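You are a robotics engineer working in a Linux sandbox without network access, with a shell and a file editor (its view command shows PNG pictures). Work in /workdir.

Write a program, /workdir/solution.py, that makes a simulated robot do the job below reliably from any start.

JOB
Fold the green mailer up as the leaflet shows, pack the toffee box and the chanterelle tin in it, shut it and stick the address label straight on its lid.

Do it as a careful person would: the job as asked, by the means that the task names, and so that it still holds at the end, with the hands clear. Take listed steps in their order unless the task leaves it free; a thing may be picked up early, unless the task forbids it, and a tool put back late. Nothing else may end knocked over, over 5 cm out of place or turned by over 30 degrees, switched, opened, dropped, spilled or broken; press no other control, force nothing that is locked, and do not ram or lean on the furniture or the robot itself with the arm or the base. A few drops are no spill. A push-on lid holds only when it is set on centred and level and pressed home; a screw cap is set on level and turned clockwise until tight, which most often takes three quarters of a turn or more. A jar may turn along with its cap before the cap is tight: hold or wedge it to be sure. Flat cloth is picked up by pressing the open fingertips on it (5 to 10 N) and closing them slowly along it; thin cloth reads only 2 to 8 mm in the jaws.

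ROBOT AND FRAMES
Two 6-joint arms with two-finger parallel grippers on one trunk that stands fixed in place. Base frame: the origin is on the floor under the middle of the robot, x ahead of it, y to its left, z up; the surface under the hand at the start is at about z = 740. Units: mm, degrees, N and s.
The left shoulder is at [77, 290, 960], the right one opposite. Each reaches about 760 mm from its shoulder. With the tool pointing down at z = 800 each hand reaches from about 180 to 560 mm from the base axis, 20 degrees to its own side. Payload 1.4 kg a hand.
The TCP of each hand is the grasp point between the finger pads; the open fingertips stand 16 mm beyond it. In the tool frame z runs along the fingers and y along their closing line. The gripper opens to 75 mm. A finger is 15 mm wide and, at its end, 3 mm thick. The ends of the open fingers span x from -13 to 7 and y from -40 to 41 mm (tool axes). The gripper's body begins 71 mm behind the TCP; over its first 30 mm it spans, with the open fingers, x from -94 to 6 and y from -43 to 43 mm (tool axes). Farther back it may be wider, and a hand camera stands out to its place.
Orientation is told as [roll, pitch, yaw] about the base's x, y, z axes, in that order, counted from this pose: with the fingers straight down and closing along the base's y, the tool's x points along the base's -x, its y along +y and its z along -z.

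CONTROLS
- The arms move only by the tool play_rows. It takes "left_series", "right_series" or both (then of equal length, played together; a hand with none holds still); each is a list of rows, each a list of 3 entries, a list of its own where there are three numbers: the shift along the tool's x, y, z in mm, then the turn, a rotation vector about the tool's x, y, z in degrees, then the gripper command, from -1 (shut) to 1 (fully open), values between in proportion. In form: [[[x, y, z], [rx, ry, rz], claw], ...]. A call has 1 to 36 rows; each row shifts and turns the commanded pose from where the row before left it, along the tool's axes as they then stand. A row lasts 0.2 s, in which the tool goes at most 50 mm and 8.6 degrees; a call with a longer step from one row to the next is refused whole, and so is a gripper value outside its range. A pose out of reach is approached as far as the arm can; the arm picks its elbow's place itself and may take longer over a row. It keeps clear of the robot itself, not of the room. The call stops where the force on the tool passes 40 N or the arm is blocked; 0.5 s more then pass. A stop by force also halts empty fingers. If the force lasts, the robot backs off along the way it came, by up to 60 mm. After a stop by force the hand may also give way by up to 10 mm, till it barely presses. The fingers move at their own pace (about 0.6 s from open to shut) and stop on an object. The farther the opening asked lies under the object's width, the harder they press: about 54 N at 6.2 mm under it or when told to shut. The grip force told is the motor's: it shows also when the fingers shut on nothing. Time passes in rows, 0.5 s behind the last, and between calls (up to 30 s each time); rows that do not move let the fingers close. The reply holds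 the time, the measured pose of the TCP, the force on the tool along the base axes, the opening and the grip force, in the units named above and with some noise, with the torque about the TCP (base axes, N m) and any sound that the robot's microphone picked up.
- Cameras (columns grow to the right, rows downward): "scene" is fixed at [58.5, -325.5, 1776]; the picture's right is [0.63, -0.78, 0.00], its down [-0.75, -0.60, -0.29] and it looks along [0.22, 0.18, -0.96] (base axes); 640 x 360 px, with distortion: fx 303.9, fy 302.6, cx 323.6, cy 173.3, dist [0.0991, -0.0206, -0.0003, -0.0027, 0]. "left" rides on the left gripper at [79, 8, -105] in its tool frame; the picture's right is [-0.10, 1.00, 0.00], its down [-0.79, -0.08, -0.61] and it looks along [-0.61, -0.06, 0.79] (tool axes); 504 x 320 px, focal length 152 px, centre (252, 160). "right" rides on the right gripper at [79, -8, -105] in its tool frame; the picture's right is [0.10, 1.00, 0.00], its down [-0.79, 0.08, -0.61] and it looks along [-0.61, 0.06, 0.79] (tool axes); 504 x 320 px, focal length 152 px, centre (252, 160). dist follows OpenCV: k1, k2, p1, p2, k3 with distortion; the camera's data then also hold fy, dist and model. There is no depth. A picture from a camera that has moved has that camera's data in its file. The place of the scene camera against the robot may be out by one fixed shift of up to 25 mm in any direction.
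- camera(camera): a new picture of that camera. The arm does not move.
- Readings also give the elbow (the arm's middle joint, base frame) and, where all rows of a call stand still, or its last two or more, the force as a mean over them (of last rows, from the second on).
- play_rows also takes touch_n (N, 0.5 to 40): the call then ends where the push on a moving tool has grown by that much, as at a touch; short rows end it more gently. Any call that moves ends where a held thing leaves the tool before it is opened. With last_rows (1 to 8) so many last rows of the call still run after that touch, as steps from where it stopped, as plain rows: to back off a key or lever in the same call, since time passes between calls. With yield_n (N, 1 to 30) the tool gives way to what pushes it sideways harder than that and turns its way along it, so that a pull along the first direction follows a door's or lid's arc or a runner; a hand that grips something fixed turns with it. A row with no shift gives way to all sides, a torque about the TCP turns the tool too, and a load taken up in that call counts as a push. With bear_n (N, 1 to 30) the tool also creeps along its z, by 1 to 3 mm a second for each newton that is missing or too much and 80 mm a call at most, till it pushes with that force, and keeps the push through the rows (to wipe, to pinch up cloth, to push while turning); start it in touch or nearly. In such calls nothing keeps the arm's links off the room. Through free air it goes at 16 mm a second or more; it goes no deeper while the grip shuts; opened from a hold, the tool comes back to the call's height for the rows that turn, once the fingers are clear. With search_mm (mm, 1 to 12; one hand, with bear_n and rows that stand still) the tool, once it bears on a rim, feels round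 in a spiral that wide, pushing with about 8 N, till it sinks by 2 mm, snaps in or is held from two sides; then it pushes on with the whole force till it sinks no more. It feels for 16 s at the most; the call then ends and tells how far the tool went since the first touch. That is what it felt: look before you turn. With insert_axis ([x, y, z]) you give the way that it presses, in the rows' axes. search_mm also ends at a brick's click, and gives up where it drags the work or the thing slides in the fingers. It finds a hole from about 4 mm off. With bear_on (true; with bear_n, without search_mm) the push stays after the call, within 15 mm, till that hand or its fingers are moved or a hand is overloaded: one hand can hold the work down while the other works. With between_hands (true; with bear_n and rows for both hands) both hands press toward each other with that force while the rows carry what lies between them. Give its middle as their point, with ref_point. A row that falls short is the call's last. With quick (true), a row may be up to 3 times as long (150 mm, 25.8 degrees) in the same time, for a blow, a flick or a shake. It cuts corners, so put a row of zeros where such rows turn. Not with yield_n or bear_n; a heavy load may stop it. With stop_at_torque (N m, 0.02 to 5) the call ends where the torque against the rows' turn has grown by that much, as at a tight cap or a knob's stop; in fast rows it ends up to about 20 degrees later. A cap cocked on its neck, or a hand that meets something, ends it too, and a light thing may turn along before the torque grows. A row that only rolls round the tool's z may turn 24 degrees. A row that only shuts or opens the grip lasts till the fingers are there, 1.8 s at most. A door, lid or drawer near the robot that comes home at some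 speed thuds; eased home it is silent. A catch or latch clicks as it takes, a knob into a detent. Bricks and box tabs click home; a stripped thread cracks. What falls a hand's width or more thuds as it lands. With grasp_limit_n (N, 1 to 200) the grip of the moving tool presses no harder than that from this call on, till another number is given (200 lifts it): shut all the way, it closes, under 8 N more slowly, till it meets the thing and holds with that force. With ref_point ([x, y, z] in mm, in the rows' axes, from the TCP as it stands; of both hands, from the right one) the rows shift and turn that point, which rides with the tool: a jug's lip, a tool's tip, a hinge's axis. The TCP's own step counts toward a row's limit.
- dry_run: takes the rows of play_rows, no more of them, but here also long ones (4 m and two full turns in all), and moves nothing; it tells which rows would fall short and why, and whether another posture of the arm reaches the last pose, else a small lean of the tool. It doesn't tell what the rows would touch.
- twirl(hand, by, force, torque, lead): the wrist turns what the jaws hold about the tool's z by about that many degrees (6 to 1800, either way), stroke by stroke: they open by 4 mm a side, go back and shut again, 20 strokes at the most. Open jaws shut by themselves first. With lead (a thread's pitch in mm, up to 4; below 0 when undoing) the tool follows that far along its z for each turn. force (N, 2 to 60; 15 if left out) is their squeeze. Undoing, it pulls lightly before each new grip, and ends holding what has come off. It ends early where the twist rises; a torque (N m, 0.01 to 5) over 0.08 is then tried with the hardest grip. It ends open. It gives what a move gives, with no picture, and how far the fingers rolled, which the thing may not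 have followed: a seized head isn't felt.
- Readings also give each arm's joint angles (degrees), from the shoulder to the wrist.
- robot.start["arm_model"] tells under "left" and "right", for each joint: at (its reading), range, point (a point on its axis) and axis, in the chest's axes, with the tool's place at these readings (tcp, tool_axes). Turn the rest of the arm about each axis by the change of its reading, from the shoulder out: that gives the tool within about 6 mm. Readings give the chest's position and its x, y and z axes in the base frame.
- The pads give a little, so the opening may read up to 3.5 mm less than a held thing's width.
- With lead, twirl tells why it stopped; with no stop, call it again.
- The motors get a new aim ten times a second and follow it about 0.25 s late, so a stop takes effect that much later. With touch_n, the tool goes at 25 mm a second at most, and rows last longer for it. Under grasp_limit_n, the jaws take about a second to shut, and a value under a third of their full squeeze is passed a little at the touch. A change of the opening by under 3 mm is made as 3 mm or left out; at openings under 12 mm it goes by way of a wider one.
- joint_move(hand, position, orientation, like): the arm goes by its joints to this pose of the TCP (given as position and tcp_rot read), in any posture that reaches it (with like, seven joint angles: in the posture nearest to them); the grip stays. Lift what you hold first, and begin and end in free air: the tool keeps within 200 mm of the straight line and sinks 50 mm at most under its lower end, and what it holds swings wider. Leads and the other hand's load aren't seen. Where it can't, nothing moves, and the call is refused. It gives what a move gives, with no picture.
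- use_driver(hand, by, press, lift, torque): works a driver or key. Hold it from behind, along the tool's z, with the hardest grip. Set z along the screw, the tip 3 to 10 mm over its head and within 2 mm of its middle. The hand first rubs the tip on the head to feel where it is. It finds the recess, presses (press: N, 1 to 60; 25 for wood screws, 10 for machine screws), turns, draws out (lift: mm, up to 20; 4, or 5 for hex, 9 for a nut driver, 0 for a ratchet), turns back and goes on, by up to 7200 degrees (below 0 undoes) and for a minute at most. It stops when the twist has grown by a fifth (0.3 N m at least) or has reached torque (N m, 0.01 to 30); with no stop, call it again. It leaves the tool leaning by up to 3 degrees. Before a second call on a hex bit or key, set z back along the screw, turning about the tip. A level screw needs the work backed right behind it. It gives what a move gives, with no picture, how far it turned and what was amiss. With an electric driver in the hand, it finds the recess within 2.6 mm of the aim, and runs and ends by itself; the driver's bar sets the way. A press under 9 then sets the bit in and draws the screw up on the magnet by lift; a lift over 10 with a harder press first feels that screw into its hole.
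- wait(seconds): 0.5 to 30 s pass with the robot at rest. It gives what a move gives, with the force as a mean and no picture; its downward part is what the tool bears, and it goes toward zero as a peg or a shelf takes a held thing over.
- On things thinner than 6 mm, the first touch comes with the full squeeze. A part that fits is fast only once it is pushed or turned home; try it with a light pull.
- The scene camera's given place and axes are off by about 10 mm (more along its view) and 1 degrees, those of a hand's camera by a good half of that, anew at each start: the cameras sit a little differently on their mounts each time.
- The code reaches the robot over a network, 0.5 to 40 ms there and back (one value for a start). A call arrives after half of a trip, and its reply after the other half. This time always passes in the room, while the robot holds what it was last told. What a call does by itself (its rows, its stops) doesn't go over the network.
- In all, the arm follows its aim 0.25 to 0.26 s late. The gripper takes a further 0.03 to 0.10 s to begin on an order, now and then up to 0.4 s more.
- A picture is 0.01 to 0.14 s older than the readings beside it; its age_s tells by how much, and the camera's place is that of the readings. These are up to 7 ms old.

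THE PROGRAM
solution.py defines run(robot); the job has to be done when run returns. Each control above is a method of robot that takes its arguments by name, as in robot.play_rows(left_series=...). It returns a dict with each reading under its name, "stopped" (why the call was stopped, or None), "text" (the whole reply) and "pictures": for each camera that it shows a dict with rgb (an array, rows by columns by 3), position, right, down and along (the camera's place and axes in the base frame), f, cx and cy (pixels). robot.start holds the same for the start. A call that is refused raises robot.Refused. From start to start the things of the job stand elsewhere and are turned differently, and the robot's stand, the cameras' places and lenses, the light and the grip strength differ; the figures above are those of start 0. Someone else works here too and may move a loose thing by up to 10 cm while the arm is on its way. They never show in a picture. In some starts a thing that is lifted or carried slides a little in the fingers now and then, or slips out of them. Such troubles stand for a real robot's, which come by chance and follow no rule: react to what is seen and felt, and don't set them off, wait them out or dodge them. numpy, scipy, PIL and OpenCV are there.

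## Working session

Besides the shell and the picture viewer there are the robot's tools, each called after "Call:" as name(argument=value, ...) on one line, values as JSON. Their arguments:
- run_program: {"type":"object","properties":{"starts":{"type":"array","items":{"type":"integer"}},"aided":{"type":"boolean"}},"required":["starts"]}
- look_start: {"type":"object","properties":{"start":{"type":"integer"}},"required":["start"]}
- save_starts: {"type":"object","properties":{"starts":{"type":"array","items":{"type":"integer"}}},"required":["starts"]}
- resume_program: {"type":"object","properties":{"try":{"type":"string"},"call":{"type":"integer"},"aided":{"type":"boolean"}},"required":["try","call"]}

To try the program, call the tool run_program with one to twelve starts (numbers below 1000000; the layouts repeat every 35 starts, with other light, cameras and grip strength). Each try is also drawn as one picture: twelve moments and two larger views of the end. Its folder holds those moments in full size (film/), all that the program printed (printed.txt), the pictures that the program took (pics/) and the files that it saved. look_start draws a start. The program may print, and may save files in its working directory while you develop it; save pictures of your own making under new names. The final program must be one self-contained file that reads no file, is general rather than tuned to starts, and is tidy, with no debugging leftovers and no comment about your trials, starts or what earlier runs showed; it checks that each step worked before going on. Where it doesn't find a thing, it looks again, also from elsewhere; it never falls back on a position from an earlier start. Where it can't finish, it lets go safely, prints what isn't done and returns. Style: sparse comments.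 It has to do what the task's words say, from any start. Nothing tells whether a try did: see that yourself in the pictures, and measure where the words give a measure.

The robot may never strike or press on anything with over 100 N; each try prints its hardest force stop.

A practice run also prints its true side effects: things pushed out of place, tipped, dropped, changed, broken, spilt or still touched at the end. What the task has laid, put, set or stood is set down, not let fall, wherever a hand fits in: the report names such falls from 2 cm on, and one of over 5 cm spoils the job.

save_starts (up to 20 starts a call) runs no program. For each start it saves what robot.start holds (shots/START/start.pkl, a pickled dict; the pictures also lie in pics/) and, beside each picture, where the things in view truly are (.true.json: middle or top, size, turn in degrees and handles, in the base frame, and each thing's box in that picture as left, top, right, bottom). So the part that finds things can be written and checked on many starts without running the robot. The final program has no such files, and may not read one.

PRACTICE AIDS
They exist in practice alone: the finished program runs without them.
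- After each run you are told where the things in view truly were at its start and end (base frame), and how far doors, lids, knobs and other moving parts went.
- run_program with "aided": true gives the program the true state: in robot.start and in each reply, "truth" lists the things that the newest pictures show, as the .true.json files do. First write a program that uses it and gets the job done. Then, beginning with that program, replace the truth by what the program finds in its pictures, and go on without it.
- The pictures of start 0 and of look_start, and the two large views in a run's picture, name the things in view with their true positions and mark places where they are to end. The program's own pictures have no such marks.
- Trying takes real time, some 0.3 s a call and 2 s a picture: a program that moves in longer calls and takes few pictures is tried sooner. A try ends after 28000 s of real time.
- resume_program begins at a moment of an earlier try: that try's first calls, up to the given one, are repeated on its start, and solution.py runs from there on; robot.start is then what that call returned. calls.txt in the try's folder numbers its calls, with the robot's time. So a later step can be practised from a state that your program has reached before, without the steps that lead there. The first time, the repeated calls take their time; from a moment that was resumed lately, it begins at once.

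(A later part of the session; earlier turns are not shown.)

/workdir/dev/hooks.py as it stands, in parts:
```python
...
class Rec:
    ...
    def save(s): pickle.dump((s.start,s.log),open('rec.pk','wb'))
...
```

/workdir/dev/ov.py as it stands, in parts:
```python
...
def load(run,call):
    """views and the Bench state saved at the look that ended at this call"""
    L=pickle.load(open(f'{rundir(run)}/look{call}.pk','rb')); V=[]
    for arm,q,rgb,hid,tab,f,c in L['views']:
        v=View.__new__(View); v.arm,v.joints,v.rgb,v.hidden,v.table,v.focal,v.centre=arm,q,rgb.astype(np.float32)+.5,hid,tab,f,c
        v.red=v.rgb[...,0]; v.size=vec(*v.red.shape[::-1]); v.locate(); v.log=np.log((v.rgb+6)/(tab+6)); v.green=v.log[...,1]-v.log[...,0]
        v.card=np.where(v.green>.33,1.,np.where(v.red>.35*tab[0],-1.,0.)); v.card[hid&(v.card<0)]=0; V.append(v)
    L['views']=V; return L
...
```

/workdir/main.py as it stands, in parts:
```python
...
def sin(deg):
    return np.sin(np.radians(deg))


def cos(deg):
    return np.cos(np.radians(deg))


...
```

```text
truly, at the start (base frame, mm): green mailer middle [432.0, -74.0, 741.0], turned 118.0 degrees; toffee box middle [501.0, 246.0, 749.0], turned 99.0 degrees; green mailer inside top [428.0, -76.0, 743.0], turned 118.0 degrees; chanterelle tin middle [377.0, 292.0, 749.0], turned -5.0 degrees; address label middle [404.0, -374.0, 815.0], turned -83.0 degrees; green mailer right inner wall middle [341.0, 94.0, 741.0], turned to 0.0 degrees (shut 90.0, open 0.0); green mailer right wall top middle [357.0, 65.0, 741.0], turned to 0.0 degrees (shut 90.0, open 0.0); green mailer right outer wall middle [373.0, 35.0, 741.0], turned to -0.0 degrees (shut 90.0, open 0.0); green mailer right front ear middle [453.0, 68.0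, 741.0], turned to -0.0 degrees (shut 90.0, open 0.0); green mailer right lid wing middle [230.0, -65.0, 741.0], turned to 0.0 degrees (shut 90.0, open 0.0); green mailer lid middle [280.0, -156.0, 741.0], turned to -0.0 degrees (shut 90.0, open 0.0); green mailer right back ear middle [302.0, -14.0, 741.0], turned to 0.0 degrees (shut 90.0, open 0.0); green mailer back wall middle [355.0, -116.0, 741.0], turned to -0.0 degrees (shut 90.0, open 0.0); green mailer tuck flap middle [208.0, -195.0, 741.0], turned to -0.0 degrees (shut 90.0, open 0.0); green mailer left lid wing middle [329.0, -248.0, 741.0], turned to 0.0 degrees (shut 90.0, open 0.0); green mailer left back ear middle [411.0, -216.0, 741.0], turned to 0.0 degrees (shut 90.0, open 0.0)
truly, at the end (base frame, mm): address label middle [339.0, -55.0, 803.0], turned -91.0 degrees; green mailer left wall top middle [342.0, 49.0, 803.0], turned to 89.2 degrees (shut 90.0, open 0.0); green mailer right wall top middle [340.0, -131.0, 803.0], turned to 88.6 degrees (shut 90.0, open 0.0); green mailer left outer wall middle [342.0, 53.0, 772.0], turned to 89.5 degrees (shut 90.0, open 0.0); green mailer right outer wall middle [339.0, -135.0, 772.0], turned to 89.5 degrees (shut 90.0, open 0.0); green mailer left inner wall middle [342.0, 45.0, 773.0], turned to 90.2 degrees (shut 90.0, open 0.0); green mailer right inner wall middle [340.0, -127.0, 773.0], turned to 90.7 degrees (shut 90.0, open 0.0); label feeder middle [429.0, -371.0, 777.0], turned -83.0 degrees; green mailer lid middle [341.0, -41.0, 800.0], turned to 91.3 degrees (shut 90.0, open 0.0); green mailer front wall middle [284.0, -40.0, 772.0], turned to 89.3 degrees (shut 90.0, open 0.0); flower wreath middle [410.0, -573.0, 818.0], turned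 -90.0 degrees
truly, parts that move: green mailer right inner wall turns from 90 (shut) to 0 (open) degrees: 0 at the start, 0 to 108.2 on the way, 90.7 at the end; green mailer right wall top turns from 90 (shut) to 0 (open) degrees: 0 at the start, 0 to 90 on the way, 88.6 at the end; green mailer right outer wall turns from 90 (shut) to 0 (open) degrees: -0 at the start, -0 to 90.4 on the way, 89.5 at the end; green mailer right front ear turns from 90 (shut) to 0 (open) degrees: -0 at the start, -6.7 to 136.9 on the way, 89.5 at the end; green mailer right lid wing turns from 90 (shut) to 0 (open) degrees: 0 at the start, -1.9 to 172 on the way, 99 at the end; green mailer lid turns from 90 (shut) to 0 (open) degrees: -0 at the start, -63.5 to 91.3 on the way, 91.3 at the end; green mailer right back ear turns from 90 (shut) to 0 (open) degrees: 0 at the start, -72.3 to 139.2 on the way, 89.5 at the end; green mailer back wall turns from 90 (shut) to 0 (open) degrees: -0 at the start, -0.1 to 159.1 on the way, 91.1 at the end
Setback: the lid did not stay shut.
Done.

start 298: the program ran to its end; ended at 836 s after 406 calls; force stops 0; side effects: none; picture: runs/118_start298/film.png
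truly, at the start (base frame, mm): green mailer middle [512.0, 132.0, 741.0], turned 62.0 degrees; toffee box middle [685.0, 481.0, 749.0], turned -49.0 degrees; green mailer inside top [508.0, 134.0, 743.0], turned 62.0 degrees; chanterelle tin middle [531.0, 426.0, 749.0], turned 10.0 degrees; address label middle [614.0, -210.0, 815.0], turned -65.0 degrees; green mailer left inner wall middle [423.0, -37.0, 741.0], turned to 0.0 degrees (shut 90.0, open 0.0); green mailer left back ear middle [383.0, 70.0, 741.0], turned to 0.0 degrees (shut 90.0, open 0.0); green mailer left wall top middle [439.0, -8.0, 741.0], turned to 0.0 degrees (shut 90.0, open 0.0); green mailer left lid wing middle [310.0, 120.0, 741.0], turned to 0.0 degrees (shut 90.0, open 0.0); green mailer left outer wall middle [454.0, 22.0, 741.0], turned to -0.0 degrees (shut 90.0, open 0.0); green mailer left front ear middle [534.0, -10.0, 741.0], turned to -0.0 degrees (shut 90.0, open 0.0); green mailer back wall middle [435.0, 172.0, 741.0], turned to -0.0 degrees (shut 90.0, open 0.0); green mailer lid middle [359.0, 212.0, 741.0], turned to -0.0 degrees (shut 90.0, open 0.0); green mailer right lid wing middle [407.0, 305.0, 741.0], turned to 0.0 degrees (shut 90.0, open 0.0); green mailer tuck flap middle [287.0, 250.0, 741.0], turned to -0.0 degrees (shut 90.0, open 0.0); green mailer front wall middle [589.0, 92.0, 741.0], turned to 0.0 degrees (shut 90.0, open 0.0)
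truly, at the end (base frame, mm): address label middle [400.0, -40.0, 803.0], turned -86.0 degrees; green mailer left wall top middle [393.0, 64.0, 803.0], turned to 88.9 degrees (shut 90.0, open 0.0); green mailer right wall top middle [404.0, -116.0, 802.0], turned to 91.0 degrees (shut 90.0, open 0.0); green mailer left outer wall middle [393.0, 67.0, 772.0], turned to 89.5 degrees (shut 90.0, open 0.0); green mailer left inner wall middle [393.0, 60.0, 773.0], turned to 90.4 degrees (shut 90.0, open 0.0); green mailer right outer wall middle [404.0, -119.0, 772.0], turned to 89.5 degrees (shut 90.0, open 0.0); green mailer right inner wall middle [404.0, -112.0, 772.0], turned to 88.3 degrees (shut 90.0, open 0.0); green mailer lid middle [399.0, -26.0, 800.0], turned to 91.5 degrees (shut 90.0, open 0.0); green mailer front wall middle [342.0, -29.0, 772.0], turned to 89.5 degrees (shut 90.0, open 0.0); flower wreath middle [510.0, -473.0, 818.0], turned -90.0 degrees; label feeder middle [637.0, -199.0, 777.0], turned -65.0 degrees; flower wreath middle [510.0, -587.0, 818.0], turned -90.0 degrees
truly, parts that move: green mailer left inner wall turns from 90 (shut) to 0 (open) degrees: 0 at the start, 0 to 109 on the way, 90.4 at the end; green mailer left back ear turns from 90 (shut) to 0 (open) degrees: 0 at the start, -74.9 to 136.5 on the way, 89.5 at the end; green mailer left wall top turns from 90 (shut) to 0 (open) degrees: 0 at the start, 0 to 94.2 on the way, 88.9 at the end; green mailer left lid wing turns from 90 (shut) to 0 (open) degrees: 0 at the start, 0 to 172 on the way, 103.1 at the end; green mailer left outer wall turns from 90 (shut) to 0 (open) degrees: -0 at the start, -0.3 to 90.4 on the way, 89.5 at the end; green mailer left front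 ear turns from 90 (shut) to 0 (open) degrees: -0 at the start, -10.4 to 135.3 on the way, 89.5 at the end; green mailer back wall turns from 90 (shut) to 0 (open) degrees: -0 at the start, -0 to 159.9 on the way, 90.9 at the end; green mailer lid turns from 90 (shut) to 0 (open) degrees: -0 at the start, -67 to 91.5 on the way, 91.5 at the end
Setback: the label stayed on its feeder.
Done.

start 299: the program ran to its end; ended at 772 s after 370 calls; force stops 1, the hardest at 43 N; side effects: none; picture: runs/118_start299/film.png
truly, at the start (base frame, mm): green mailer middle [389.0, 52.0, 741.0], turned -116.0 degrees; toffee box middle [443.0, 344.0, 749.0], turned -28.0 degrees; green mailer inside top [392.0, 51.0, 743.0], turned -116.0 degrees; chanterelle tin middle [292.0, 285.0, 749.0], turned 68.0 degrees; address label middle [361.0, -477.0, 815.0], turned -60.0 degrees; green mailer right wall top middle [319.0, -89.0, 741.0], turned to 0.0 degrees (shut 90.0, open 0.0); green mailer right inner wall middle [304.0, -119.0, 741.0], turned to 0.0 degrees (shut 90.0, open 0.0); green mailer right outer wall middle [334.0, -59.0, 741.0], turned to -0.0 degrees (shut 90.0, open 0.0); green mailer right back ear middle [415.0, -89.0, 741.0], turned to 0.0 degrees (shut 90.0, open 0.0); green mailer right front ear middle [261.0, -12.0, 741.0], turned to -0.0 degrees (shut 90.0, open 0.0); green mailer left front ear middle [363.0, 193.0, 741.0], turned to -0.0 degrees (shut 90.0, open 0.0); green mailer right lid wing middle [498.0, -118.0, 741.0], turned to 0.0 degrees (shut 90.0, open 0.0); green mailer back wall middle [467.0, 14.0, 741.0], turned to -0.0 degrees (shut 90.0, open 0.0); green mailer front wall middle [311.0, 91.0,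 741.0], turned to 0.0 degrees (shut 90.0, open 0.0); green mailer left outer wall middle [444.0, 164.0, 741.0], turned to -0.0 degrees (shut 90.0, open 0.0); green mailer left wall top middle [459.0, 194.0, 741.0], turned to 0.0 degrees (shut 90.0, open 0.0)
truly, at the end (base frame, mm): address label middle [399.0, -89.0, 802.0], turned -77.0 degrees; green mailer left wall top middle [369.0, 16.0, 803.0], turned to 88.9 degrees (shut 90.0, open 0.0); green mailer right wall top middle [413.0, -159.0, 803.0], turned to 89.4 degrees (shut 90.0, open 0.0); green mailer left outer wall middle [368.0, 19.0, 772.0], turned to 89.5 degrees (shut 90.0, open 0.0); green mailer left inner wall middle [370.0, 12.0, 773.0], turned to 90.4 degrees (shut 90.0, open 0.0); green mailer right outer wall middle [414.0, -162.0, 772.0], turned to 89.5 degrees (shut 90.0, open 0.0); green mailer right inner wall middle [412.0, -156.0, 773.0], turned to 89.9 degrees (shut 90.0, open 0.0); label feeder middle [384.0, -464.0, 777.0], turned -60.0 degrees; green mailer front wall middle [336.0, -86.0, 772.0], turned to 89.4 degrees (shut 90.0, open 0.0); green mailer lid middle [392.0, -72.0, 800.0], turned to 91.5 degrees (shut 90.0, open 0.0); flower wreath middle [410.0, -623.0, 818.0], turned -90.0 degrees
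truly, parts that move: green mailer right wall top turns from 90 (shut) to 0 (open) degrees: 0 at the start, -0.1 to 90.2 on the way, 89.4 at the end; green mailer right inner wall turns from 90 (shut) to 0 (open) degrees: 0 at the start, -0.1 to 105.4 on the way, 89.9 at the end; green mailer right outer wall turns from 90 (shut) to 0 (open) degrees: -0 at the start, -0 to 90.4 on the way, 89.5 at the end; green mailer right back ear turns from 90 (shut) to 0 (open) degrees: 0 at the start, -71.8 to 141.9 on the way, 89.5 at the end; green mailer right front ear turns from 90 (shut) to 0 (open) degrees: -0 at the start, -13.7 to 137.6 on the way, 89.5 at the end; green mailer left front ear turns from 90 (shut) to 0 (open) degrees: -0 at the start, -13.7 to 137.1 on the way, 89.5 at the end; green mailer right lid wing turns from 90 (shut) to 0 (open) degrees: 0 at the start, -0.6 to 172 on the way, 99.4 at the end; green mailer back wall turns from 90 (shut) to 0 (open) degrees: -0 at the start, -0 to 159 on the way, 90.9 at the end
Done.

start 301: the program ran to its end; ended at 1045 s after 535 calls; force stops 0; side effects: none; picture: runs/118_start301/film.png
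truly, at the start (base frame, mm): green mailer middle [396.0, 48.0, 741.0], turned 93.0 degrees; toffee box middle [487.0, 345.0, 749.0], turned 156.0 degrees; green mailer inside top [392.0, 48.0, 743.0], turned 93.0 degrees; chanterelle tin middle [318.0, 368.0, 749.0], turned 52.0 degrees; address label middle [234.0, -234.0, 815.0], turned -96.0 degrees; green mailer left back ear middle [316.0, -71.0, 741.0], turned to 0.0 degrees (shut 90.0, open 0.0); green mailer left lid wing middle [228.0, -66.0, 741.0], turned to 0.0 degrees (shut 90.0, open 0.0); green mailer back wall middle [308.0, 43.0, 741.0], turned to -0.0 degrees (shut 90.0, open 0.0); green mailer lid middle [223.0, 39.0, 741.0], turned to -0.0 degrees (shut 90.0, open 0.0); green mailer left outer wall middle [402.0, -76.0, 741.0], turned to -0.0 degrees (shut 90.0, open 0.0); green mailer left wall top middle [404.0, -110.0, 741.0], turned to 0.0 degrees (shut 90.0, open 0.0); label feeder middle [260.0, -237.0, 777.0], turned -96.0 degrees; green mailer tuck flap middle [142.0, 34.0, 741.0], turned to -0.0 degrees (shut 90.0, open 0.0); green mailer right inner wall middle [385.0, 239.0, 741.0], turned to 0.0 degrees (shut 90.0, open 0.0); green mailer left inner wall middle [406.0, -143.0, 741.0], turned to 0.0 degrees (shut 90.0, open 0.0); green mailer right wall top middle [387.0, 206.0, 741.0], turned to 0.0 degrees (shut 90.0, open 0.0)
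truly, at the end (base frame, mm): address label middle [398.0, -43.0, 802.0], turned -86.0 degrees; label feeder middle [296.0, -242.0, 777.0], turned -92.0 degrees; green mailer left wall top middle [399.0, 63.0, 803.0], turned to 88.3 degrees (shut 90.0, open 0.0); green mailer right wall top middle [409.0, -118.0, 803.0], turned to 90.4 degrees (shut 90.0, open 0.0); green mailer left outer wall middle [399.0, 66.0, 772.0], turned to 89.5 degrees (shut 90.0, open 0.0); green mailer left inner wall middle [399.0, 59.0, 773.0], turned to 91.0 degrees (shut 90.0, open 0.0); green mailer right outer wall middle [410.0, -121.0, 772.0], turned to 89.5 degrees (shut 90.0, open 0.0); green mailer right inner wall middle [409.0, -114.0, 772.0], turned to 88.9 degrees (shut 90.0, open 0.0); green mailer lid middle [405.0, -28.0, 800.0], turned to 91.5 degrees (shut 90.0, open 0.0); green mailer front wall middle [348.0, -31.0, 772.0], turned to 89.5 degrees (shut 90.0, open 0.0); leaflet middle [746.0, 136.0, 873.0], turned -82.0 degrees
truly, parts that move: green mailer left back ear turns from 90 (shut) to 0 (open) degrees: 0 at the start, -68.1 to 133.6 on the way, 89.5 at the end; green mailer left lid wing turns from 90 (shut) to 0 (open) degrees: 0 at the start, 0 to 172 on the way, 103.1 at the end; green mailer back wall turns from 90 (shut) to 0 (open) degrees: -0 at the start, -0 to 157.8 on the way, 90.9 at the end; green mailer lid turns from 90 (shut) to 0 (open) degrees: -0 at the start, -70.4 to 91.5 on the way, 91.5 at the end; green mailer left outer wall turns from 90 (shut) to 0 (open) degrees: -0 at the start, -0 to 90.4 on the way, 89.5 at the end; green mailer left wall top turns from 90 (shut) to 0 (open) degrees: 0 at the start, 0 to 91.2 on the way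, 88.3 at the end; green mailer tuck flap turns from 90 (shut) to 0 (open) degrees: -0 at the start, -0 to 115.5 on the way, 88.1 at the end; green mailer right inner wall turns from 90 (shut) to 0 (open) degrees: 0 at the start, 0 to 109.3 on the way, 88.9 at the end
Done.

start 304: the program ran to its end; ended at 771 s after 355 calls; force stops 1, the hardest at 41 N; side effects: none; picture: runs/118_start304/film.png
truly, at the start (base frame, mm): green mailer middle [354.0, -96.0, 741.0], turned -92.0 degrees; toffee box middle [631.0, 183.0, 749.0], turned -8.0 degrees; green mailer inside top [358.0, -96.0, 743.0], turned -92.0 degrees; chanterelle tin middle [513.0, 121.0, 749.0], turned 71.0 degrees; address label middle [553.0, -372.0, 815.0], turned -72.0 degrees; green mailer right outer wall middle [350.0, -220.0, 741.0], turned to -0.0 degrees (shut 90.0, open 0.0); green mailer right wall top middle [349.0, -254.0, 741.0], turned to 0.0 degrees (shut 90.0, open 0.0); green mailer right front ear middle [265.0, -208.0, 741.0], turned to -0.0 degrees (shut 90.0, open 0.0); green mailer right inner wall middle [348.0, -287.0, 741.0], turned to 0.0 degrees (shut 90.0, open 0.0); green mailer right back ear middle [436.0, -214.0, 741.0], turned to 0.0 degrees (shut 90.0, open 0.0); green mailer front wall middle [267.0, -93.0, 741.0], turned to -0.0 degrees (shut 90.0, open 0.0); green mailer back wall middle [441.0, -99.0, 741.0], turned to -0.0 degrees (shut 90.0, open 0.0); green mailer right lid wing middle [524.0, -206.0, 741.0], turned to 0.0 degrees (shut 90.0, open 0.0); green mailer lid middle [526.0, -101.0, 741.0], turned to -0.0 degrees (shut 90.0, open 0.0); green mailer left front ear middle [272.0, 21.0, 741.0], turned to -0.0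 degrees (shut 90.0, open 0.0); green mailer left outer wall middle [358.0, 28.0, 741.0], turned to -0.0 degrees (shut 90.0, open 0.0)
truly, at the end (base frame, mm): address label middle [388.0, -103.0, 803.0], turned -77.0 degrees; green mailer left wall top middle [364.0, 1.0, 803.0], turned to 89.9 degrees (shut 90.0, open 0.0); green mailer right wall top middle [410.0, -173.0, 802.0], turned to 92.0 degrees (shut 90.0, open 0.0); green mailer left outer wall middle [363.0, 4.0, 772.0], turned to 89.5 degrees (shut 90.0, open 0.0); green mailer right outer wall middle [411.0, -177.0, 772.0], turned to 89.6 degrees (shut 90.0, open 0.0); green mailer right inner wall middle [409.0, -170.0, 772.0], turned to 87.3 degrees (shut 90.0, open 0.0); green mailer right lid wing middle [408.0, -162.0, 778.0], turned to 99.3 degrees (shut 90.0, open 0.0); green mailer front wall middle [332.0, -101.0, 772.0], turned to 89.5 degrees (shut 90.0, open 0.0); green mailer lid middle [388.0, -86.0, 800.0], turned to 91.5 degrees (shut 90.0, open 0.0); green mailer back wall middle [441.0, -72.0, 772.0], turned to 91.0 degrees (shut 90.0, open 0.0); label feeder middle [578.0, -364.0, 777.0], turned -71.0 degrees
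truly, parts that move: green mailer right outer wall turns from 90 (shut) to 0 (open) degrees: -0 at the start, -0.1 to 90.4 on the way, 89.6 at the end; green mailer right wall top turns from 90 (shut) to 0 (open) degrees: 0 at the start, -0.4 to 93.1 on the way, 92 at the end; green mailer right front ear turns from 90 (shut) to 0 (open) degrees: -0 at the start, -15.8 to 137 on the way, 89.5 at the end; green mailer right inner wall turns from 90 (shut) to 0 (open) degrees: 0 at the start, 0 to 105.6 on the way, 87.3 at the end; green mailer right back ear turns from 90 (shut) to 0 (open) degrees: 0 at the start, -72.2 to 140.4 on the way, 89.5 at the end; green mailer front wall turns from 90 (shut) to 0 (open) degrees: -0 at the start, -0 to 142.2 on the way, 89.5 at the end; green mailer back wall turns from 90 (shut) to 0 (open) degrees: -0 at the start, -0 to 159.1 on the way, 91 at the end; green mailer right lid wing turns from 90 (shut) to 0 (open) degrees: 0 at the start, -0.8 to 172 on the way, 99.3 at the end
Done.

start 312: the program ran to its end; ended at 855 s after 406 calls; force stops 0; side effects: none; picture: runs/118_start312/film.png
truly, at the start (base frame, mm): green mailer middle [478.0, 23.0, 741.0], turned 19.0 degrees; toffee box middle [619.0, 305.0, 749.0], turned 179.0 degrees; green mailer inside top [477.0, 27.0, 743.0], turned 19.0 degrees; chanterelle tin middle [460.0, 387.0, 749.0], turned 93.0 degrees; address label middle [372.0, -348.0, 815.0], turned -111.0 degrees; flower wreath middle [460.0, -573.0, 818.0], turned -90.0 degrees; label feeder middle [396.0, -357.0, 777.0], turned -111.0 degrees; flower wreath middle [460.0, -687.0, 818.0], turned -90.0 degrees; peg dancer middle [370.0, -710.0, 766.0], turned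 -97.0 degrees; peg dancer middle [360.0, -780.0, 766.0], turned -96.0 degrees; peg dancer middle [430.0, -770.0, 766.0], turned -66.0 degrees; green mailer tuck flap middle [397.0, 264.0, 741.0], turned to -0.0 degrees (shut 90.0, open 0.0); peg dancer middle [370.0, -850.0, 766.0], turned -88.0 degrees; peg dancer middle [450.0, -840.0, 766.0], turned -98.0 degrees; green mailer lid middle [423.0, 187.0, 741.0], turned to -0.0 degrees (shut 90.0, open 0.0)
truly, at the end (base frame, mm): address label middle [358.0, -111.0, 803.0], turned -93.0 degrees; green mailer left wall top middle [365.0, -8.0, 803.0], turned to 89.1 degrees (shut 90.0, open 0.0); green mailer right wall top middle [354.0, -188.0, 803.0], turned to 88.9 degrees (shut 90.0, open 0.0); label feeder middle [396.0, -357.0, 777.0], turned -111.0 degrees; green mailer left outer wall middle [365.0, -4.0, 772.0], turned to 89.5 degrees (shut 90.0, open 0.0); green mailer left inner wall middle [365.0, -11.0, 773.0], turned to 90.2 degrees (shut 90.0, open 0.0); green mailer right outer wall middle [354.0, -191.0, 772.0], turned to 89.5 degrees (shut 90.0, open 0.0); green mailer right inner wall middle [354.0, -184.0, 773.0], turned to 90.4 degrees (shut 90.0, open 0.0); green mailer lid middle [360.0, -98.0, 800.0], turned to 91.5 degrees (shut 90.0, open 0.0); green mailer front wall middle [303.0, -94.0, 772.0], turned to 89.5 degrees (shut 90.0, open 0.0)
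truly, parts that move: green mailer tuck flap turns from 90 (shut) to 0 (open) degrees: -0 at the start, -0 to 124 on the way, 88.1 at the end; green mailer lid turns from 90 (shut) to 0 (open) degrees: -0 at the start, -67.9 to 91.5 on the way, 91.5 at the end; green mailer left lid wing turns from 90 (shut) to 0 (open) degrees: 0 at the start, 0 to 172 on the way, 103 at the end; green mailer left back ear turns from 90 (shut) to 0 (open) degrees: 0 at the start, -78.6 to 144.1 on the way, 89.5 at the end; green mailer left inner wall turns from 90 (shut) to 0 (open) degrees: 0 at the start, 0 to 110.5 on the way, 90.2 at the end; green mailer left front ear turns from 90 (shut) to 0 (open) degrees: -0 at the start, -10.9 to 138.1 on the way, 89.5 at the end; green mailer left wall top turns from 90 (shut) to 0 (open) degrees: 0 at the start, 0 to 92.6 on the way, 89.1 at the end; green mailer left outer wall turns from 90 (shut) to 0 (open) degrees: -0 at the start, -0 to 90.4 on the way, 89.5 at the end
Setback: the lid did not stay shut.
Done.
```

```bash
cd /workdir && python3 - <<'E'
import numpy as np,glob,os,cv2
from PIL import Image, ImageDraw
# start: label xyz, turn, left wall top, right wall top, lid
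T={281:((396,-121,802),-79,(380,-13),(415,-190),(398,-102)),283:((376,-102,804),-74,(360,1),(396,-176),(378,-87)),362:((407,-86,803),-76,(378,17),(427,-156),(403,-69)),
294:((371,-22,803),-83,(361,85),(383,-94),(372,-4)),295:((390,-50,802),-88,(392,57),(398,-123),(396,-33)),296:((393,-54,803),-89,(392,51),(399,-129),(396,-39)),
297:((339,-55,803),-91,(342,49),(340,-131),(341,-41)),298:((400,-40,803),-86,(393,64),(404,-116),(399,-26)),299:((399,-89,802),-77,(369,16),(413,-159),(392,-72)),
301:((398,-43,802),-86,(399,63),(409,-118),(405,-28)),304:((388,-103,803),-77,(364,1),(410,-173),(388,-86)),312:((358,-111,803),-93,(365,-8),(354,-188),(360,-98))}
for s,(l,t,a,b,lid) in T.items():
    d=np.subtract(b,a); h=np.degrees(np.arctan2(d[1],d[0])); u=np.radians(h+90); o=np.subtract(l[:2],lid)
    print(s,'skew %.1f'%(t-h),'offset %.0f %.0f'%(o@[np.cos(u),np.sin(u)],o@[-np.sin(u),np.cos(u)]),'z',l[2])
def sheet(paths,out,cols,size):
    S=Image.new('RGB',(size[0]*cols,size[1]*((len(paths)+cols-1)//cols)))
    for i,(s,im) in enumerate(paths):
        im=im.resize(size,Image.LANCZOS); ImageDraw.Draw(im).text((4,4),str(s),fill=(255,255,0)); S.paste(im,(size[0]*(i%cols),size[1]*(i//cols)))
    S.save(out)
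ends=[];packs=[]
import json
for s in T:
    P=sorted(glob.glob(f'runs/118_start{s}/pics/*_left.png'))
    im=Image.open(P[-1]).convert('RGB'); j=json.load(open(P[-1][:-3]+'json'))
    q=np.subtract(T[s][0],j['position']); c=(j['cx']+j['f']*(q@j['right'])/(q@j['along']),j['cy']+j['f']*(q@j['down'])/(q@j['along']))
    ends.append((s,im.crop((int(c[0])-70,int(c[1])-55,int(c[0])+70,int(c[1])+55))))
    best=None
    for p in P:
        a=np.array(Image.open(p).convert('RGB')).astype(float); L=np.log(a+6); g=(L[...,1]-L[...,0]>0.25); y=((L[...,1]-L[...,2]>0.5)&(L[...,0]-L[...,1]>0.05)&(L[...,0]-L[...,1]<0.55)&(a[...,0]>70))
        y=cv2.morphologyEx(y.astype(np.uint8),cv2.MORPH_OPEN,np.ones((2,2)))
        j=json.load(open(p[:-3]+'json'))
        n=int(os.path.basename(p)[:3])
        if y.sum()>150 and g.sum()>8000 and abs(j['position'][1])<160 and j['position'][2]>880:
            ys,xs=np.nonzero(y); m=(int(np.median(ys)),int(np.median(xs)))
            if g[:m[0],m[1]].any() and g[m[0],:m[1]].any() and g[m[0],m[1]:].any() and n>240 and best is None: best=p
    if best: packs.append((f'{s} {os.path.basename(best)}',Image.open(best).convert('RGB')))
sheet(ends,'/tmp/ends.png',4,(385,302)); sheet(packs,'/tmp/packs.png',4,(378,240))
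E
```

```text
281 skew -0.2 offset -6 -18 z 802
283 skew 4.5 offset -5 -14 z 804
362 skew -1.8 offset -1 -17 z 803
294 skew -0.0 offset -3 -18 z 803
295 skew 0.1 offset -7 -17 z 802
296 skew -1.2 offset -4 -15 z 803
297 skew -0.4 offset -2 -14 z 803
298 skew 0.5 offset 0 -14 z 803
299 skew -1.1 offset 3 -18 z 802
301 skew 0.8 offset -8 -15 z 802
304 skew -1.8 offset -4 -16 z 803
312 skew 0.5 offset -1 -13 z 803
```

View /tmp/ends.png

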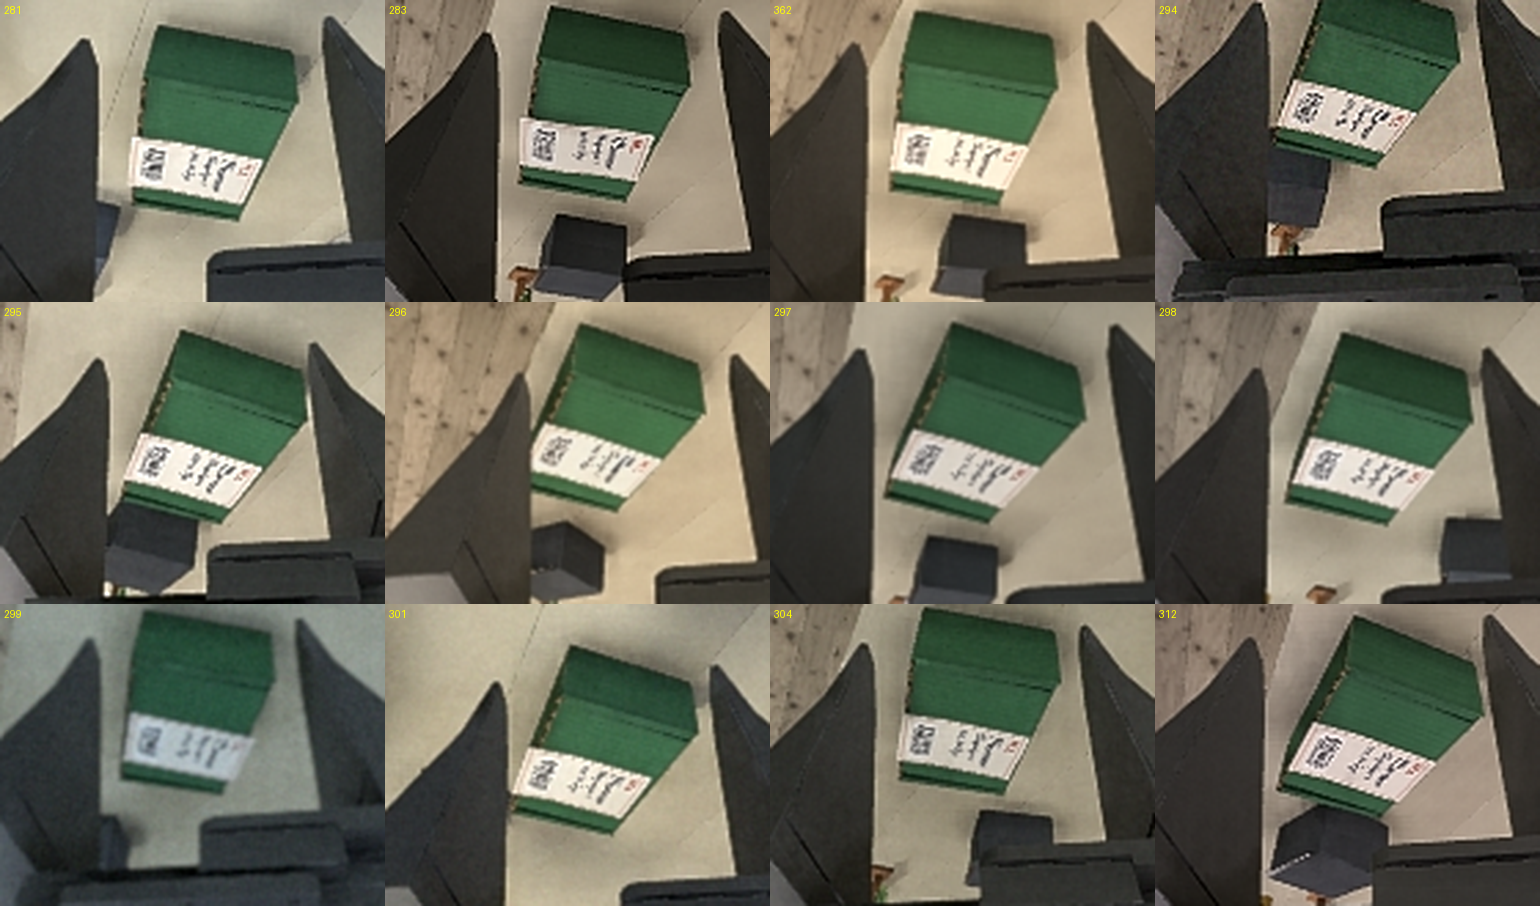

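View /tmp/packs.png

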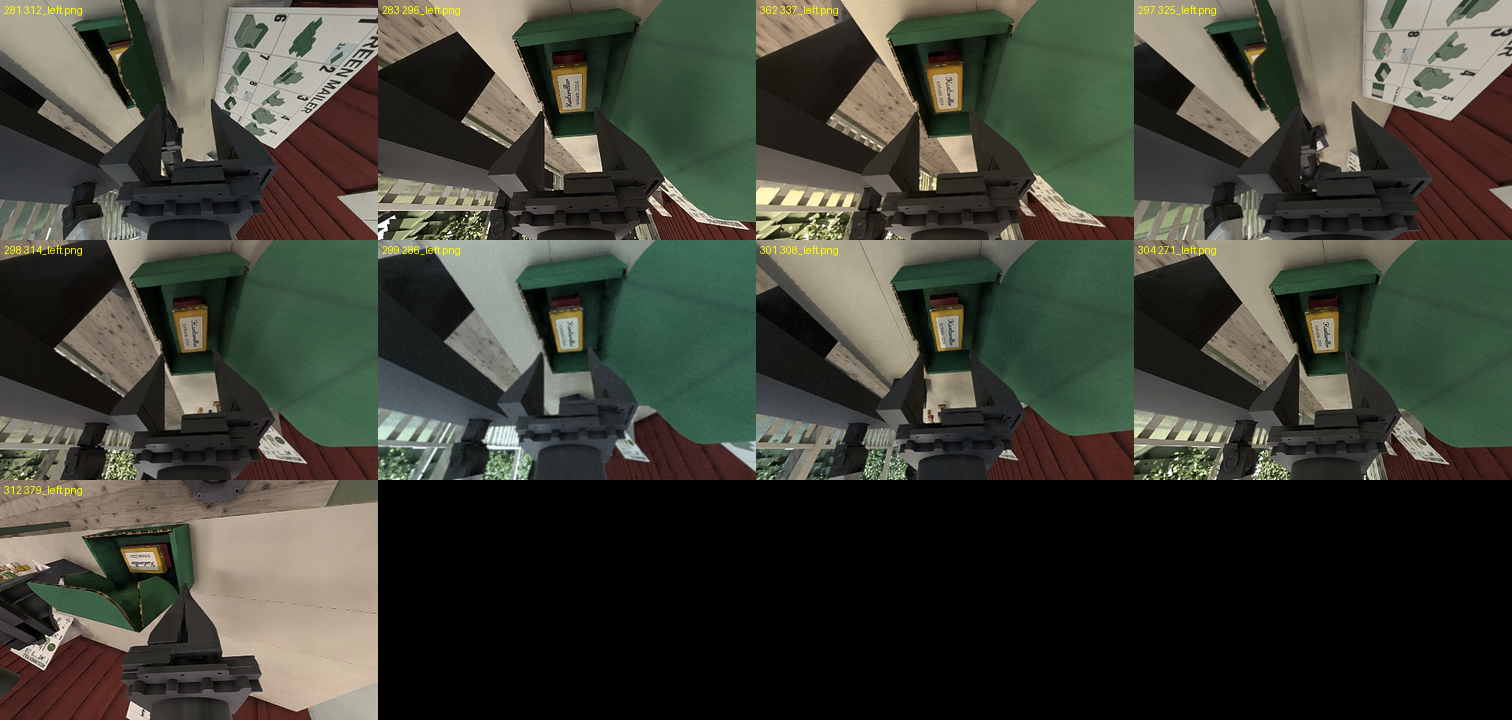

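```bash
cd /workdir && python3 - <<'E'
import numpy as np,glob,os,json
from PIL import Image, ImageDraw
ref=json.load(open('runs/118_start298/pics/314_left.json'))
out=[]
for s in (281,297,294,295,296):
    P=[p for p in sorted(glob.glob(f'runs/118_start{s}/pics/*_left.png')) if int(os.path.basename(p)[:3])>220]
    c=[p for p in P for j in [json.load(open(p[:-3]+'json'))] if abs(j['position'][2]-ref['position'][2])<14 and np.dot(j['along'],ref['along'])>0.97 and abs(j['position'][1]-ref['position'][1])<110]
    print(s,[os.path.basename(p) for p in c]); out.append((s,c[-1]))
S=Image.new('RGB',(504*3,640))
for i,(s,p) in enumerate(out):
    im=Image.open(p).convert('RGB'); ImageDraw.Draw(im).text((4,4),f'{s} {os.path.basename(p)}',fill=(255,255,0)); S.paste(im,(504*(i%3),320*(i//3)))
S.save('/tmp/packs2.png')
E
cmp solution.py runs/118_start281/solution.py && echo same_as_tested; sed -n 1,22p solution.py; grep -n "open(\|pickle\|truth\|imwrite\|\.save(\|exec(\|print(" solution.py; grep -n -i "#.*\(trial\|run[s ]\|start [0-9]\|earlier\|debug\|todo\)" solution.py; awk '{ if (length($0)>m) m=length($0) } END {print "longest line", m}' solution.py
```

```text
281 ['282_left.png', '301_left.png']
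297 ['296_left.png', '313_left.png']
294 []
same_as_tested
"""Fold the green mailer, pack it, shut it and stick the address label on its lid."""
from collections import namedtuple
from functools import lru_cache

import cv2
import numpy as np
from scipy.ndimage import map_coordinates
from scipy.spatial import ConvexHull, cKDTree
from scipy.spatial.transform import Rotation

TABLE = 740.0
X, Y, Z = np.eye(3)
POINTING_DOWN = np.diag([-1.0, 1.0, -1.0])
TIP = np.array([1.5, 0.0, 16.0])
OPEN = 75.0
JOINT_STIFFNESS = np.array([400, 360, 300, 14, 14, 11.0])  # N m / rad
TILTS = np.array(sorted(range(-30, 55, 5), key=abs))[:, None]
PLATFORM_FRONT, PLATFORM_BOTTOM, PLATFORM_TOP = 162, 785, 850


class Setback(Exception):
    """Something went wrong; the step may be tried again."""
1580:                print(f"Setback: {trouble}.")
2126:    print("Not done: " + "; ".join(what for what, _ in steps) + "." if steps else "Done.")
longest line 129
Traceback (most recent call last):
  File "<stdin>", line 8, in <module>
IndexError: list index out of range
```

View /tmp/packs2.png

```text
The path /tmp/packs2.png does not exist. Please provide a valid path.
```

```bash
cd /workdir && python3 - <<'E'
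import numpy as np,glob,os,json
from PIL import Image, ImageDraw
ref=json.load(open('runs/118_start298/pics/314_left.json'))
out=[(281,'runs/118_start281/pics/301_left.png'),(297,'runs/118_start297/pics/313_left.png')]
for s in (294,295,296):
    P=[p for p in sorted(glob.glob(f'runs/118_start{s}/pics/*_left.png')) if int(os.path.basename(p)[:3])>220]
    def d(p):
        j=json.load(open(p[:-3]+'json')); return abs(j['position'][2]-ref['position'][2])/30+10*(1-np.dot(j['along'],ref['along']))+10*(1-np.dot(j['right'],ref['right']))+abs(j['position'][1]-ref['position'][1])/200
    c=sorted(sorted(P,key=d)[:2]); print(s,len(P),c); out.append((s,c[-1]))
S=Image.new('RGB',(504*3,640))
for i,(s,p) in enumerate(out):
    im=Image.open(p).convert('RGB'); ImageDraw.Draw(im).text((4,4),f'{s} {os.path.basename(p)}',fill=(255,255,0)); S.paste(im,(504*(i%3),320*(i//3)))
S.save('/tmp/packs2.png')
E
```

```text
294 17 ['runs/118_start294/pics/275_left.png', 'runs/118_start294/pics/292_left.png']
295 21 ['runs/118_start295/pics/294_left.png', 'runs/118_start295/pics/314_left.png']
296 16 ['runs/118_start296/pics/271_left.png', 'runs/118_start296/pics/288_left.png']
```

View /tmp/packs2.png

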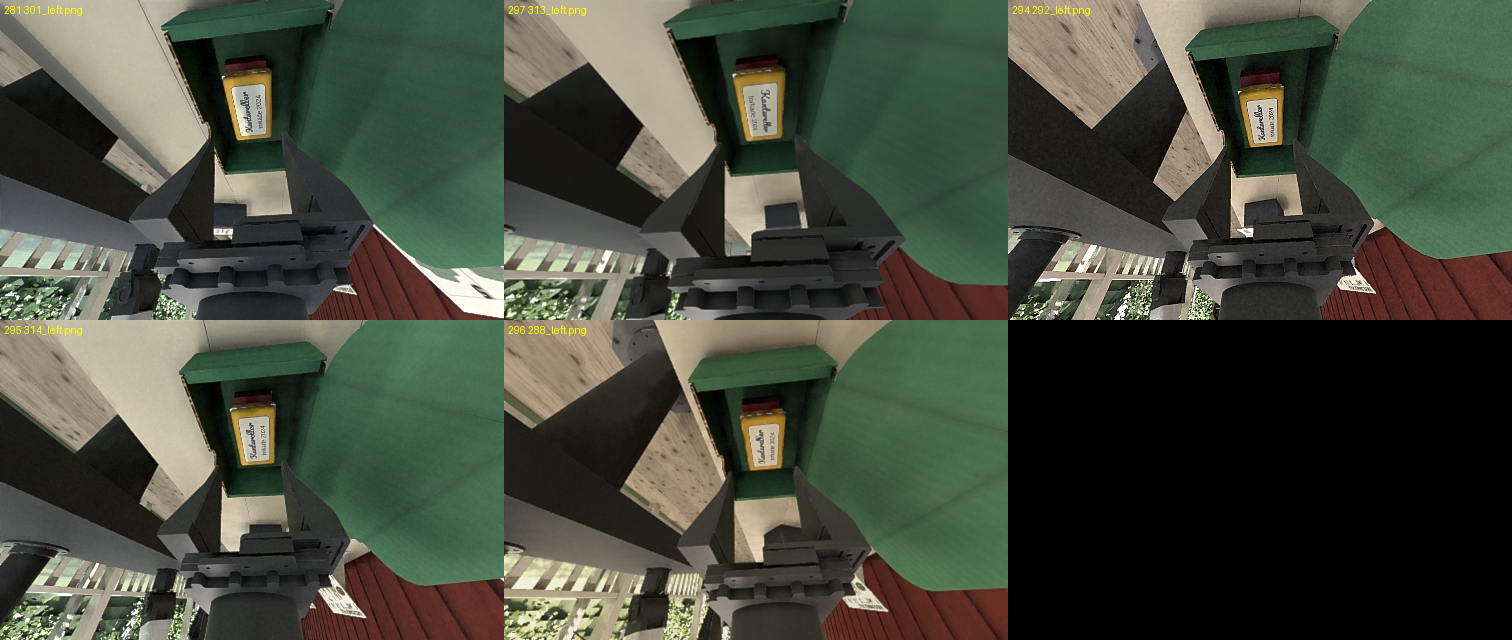

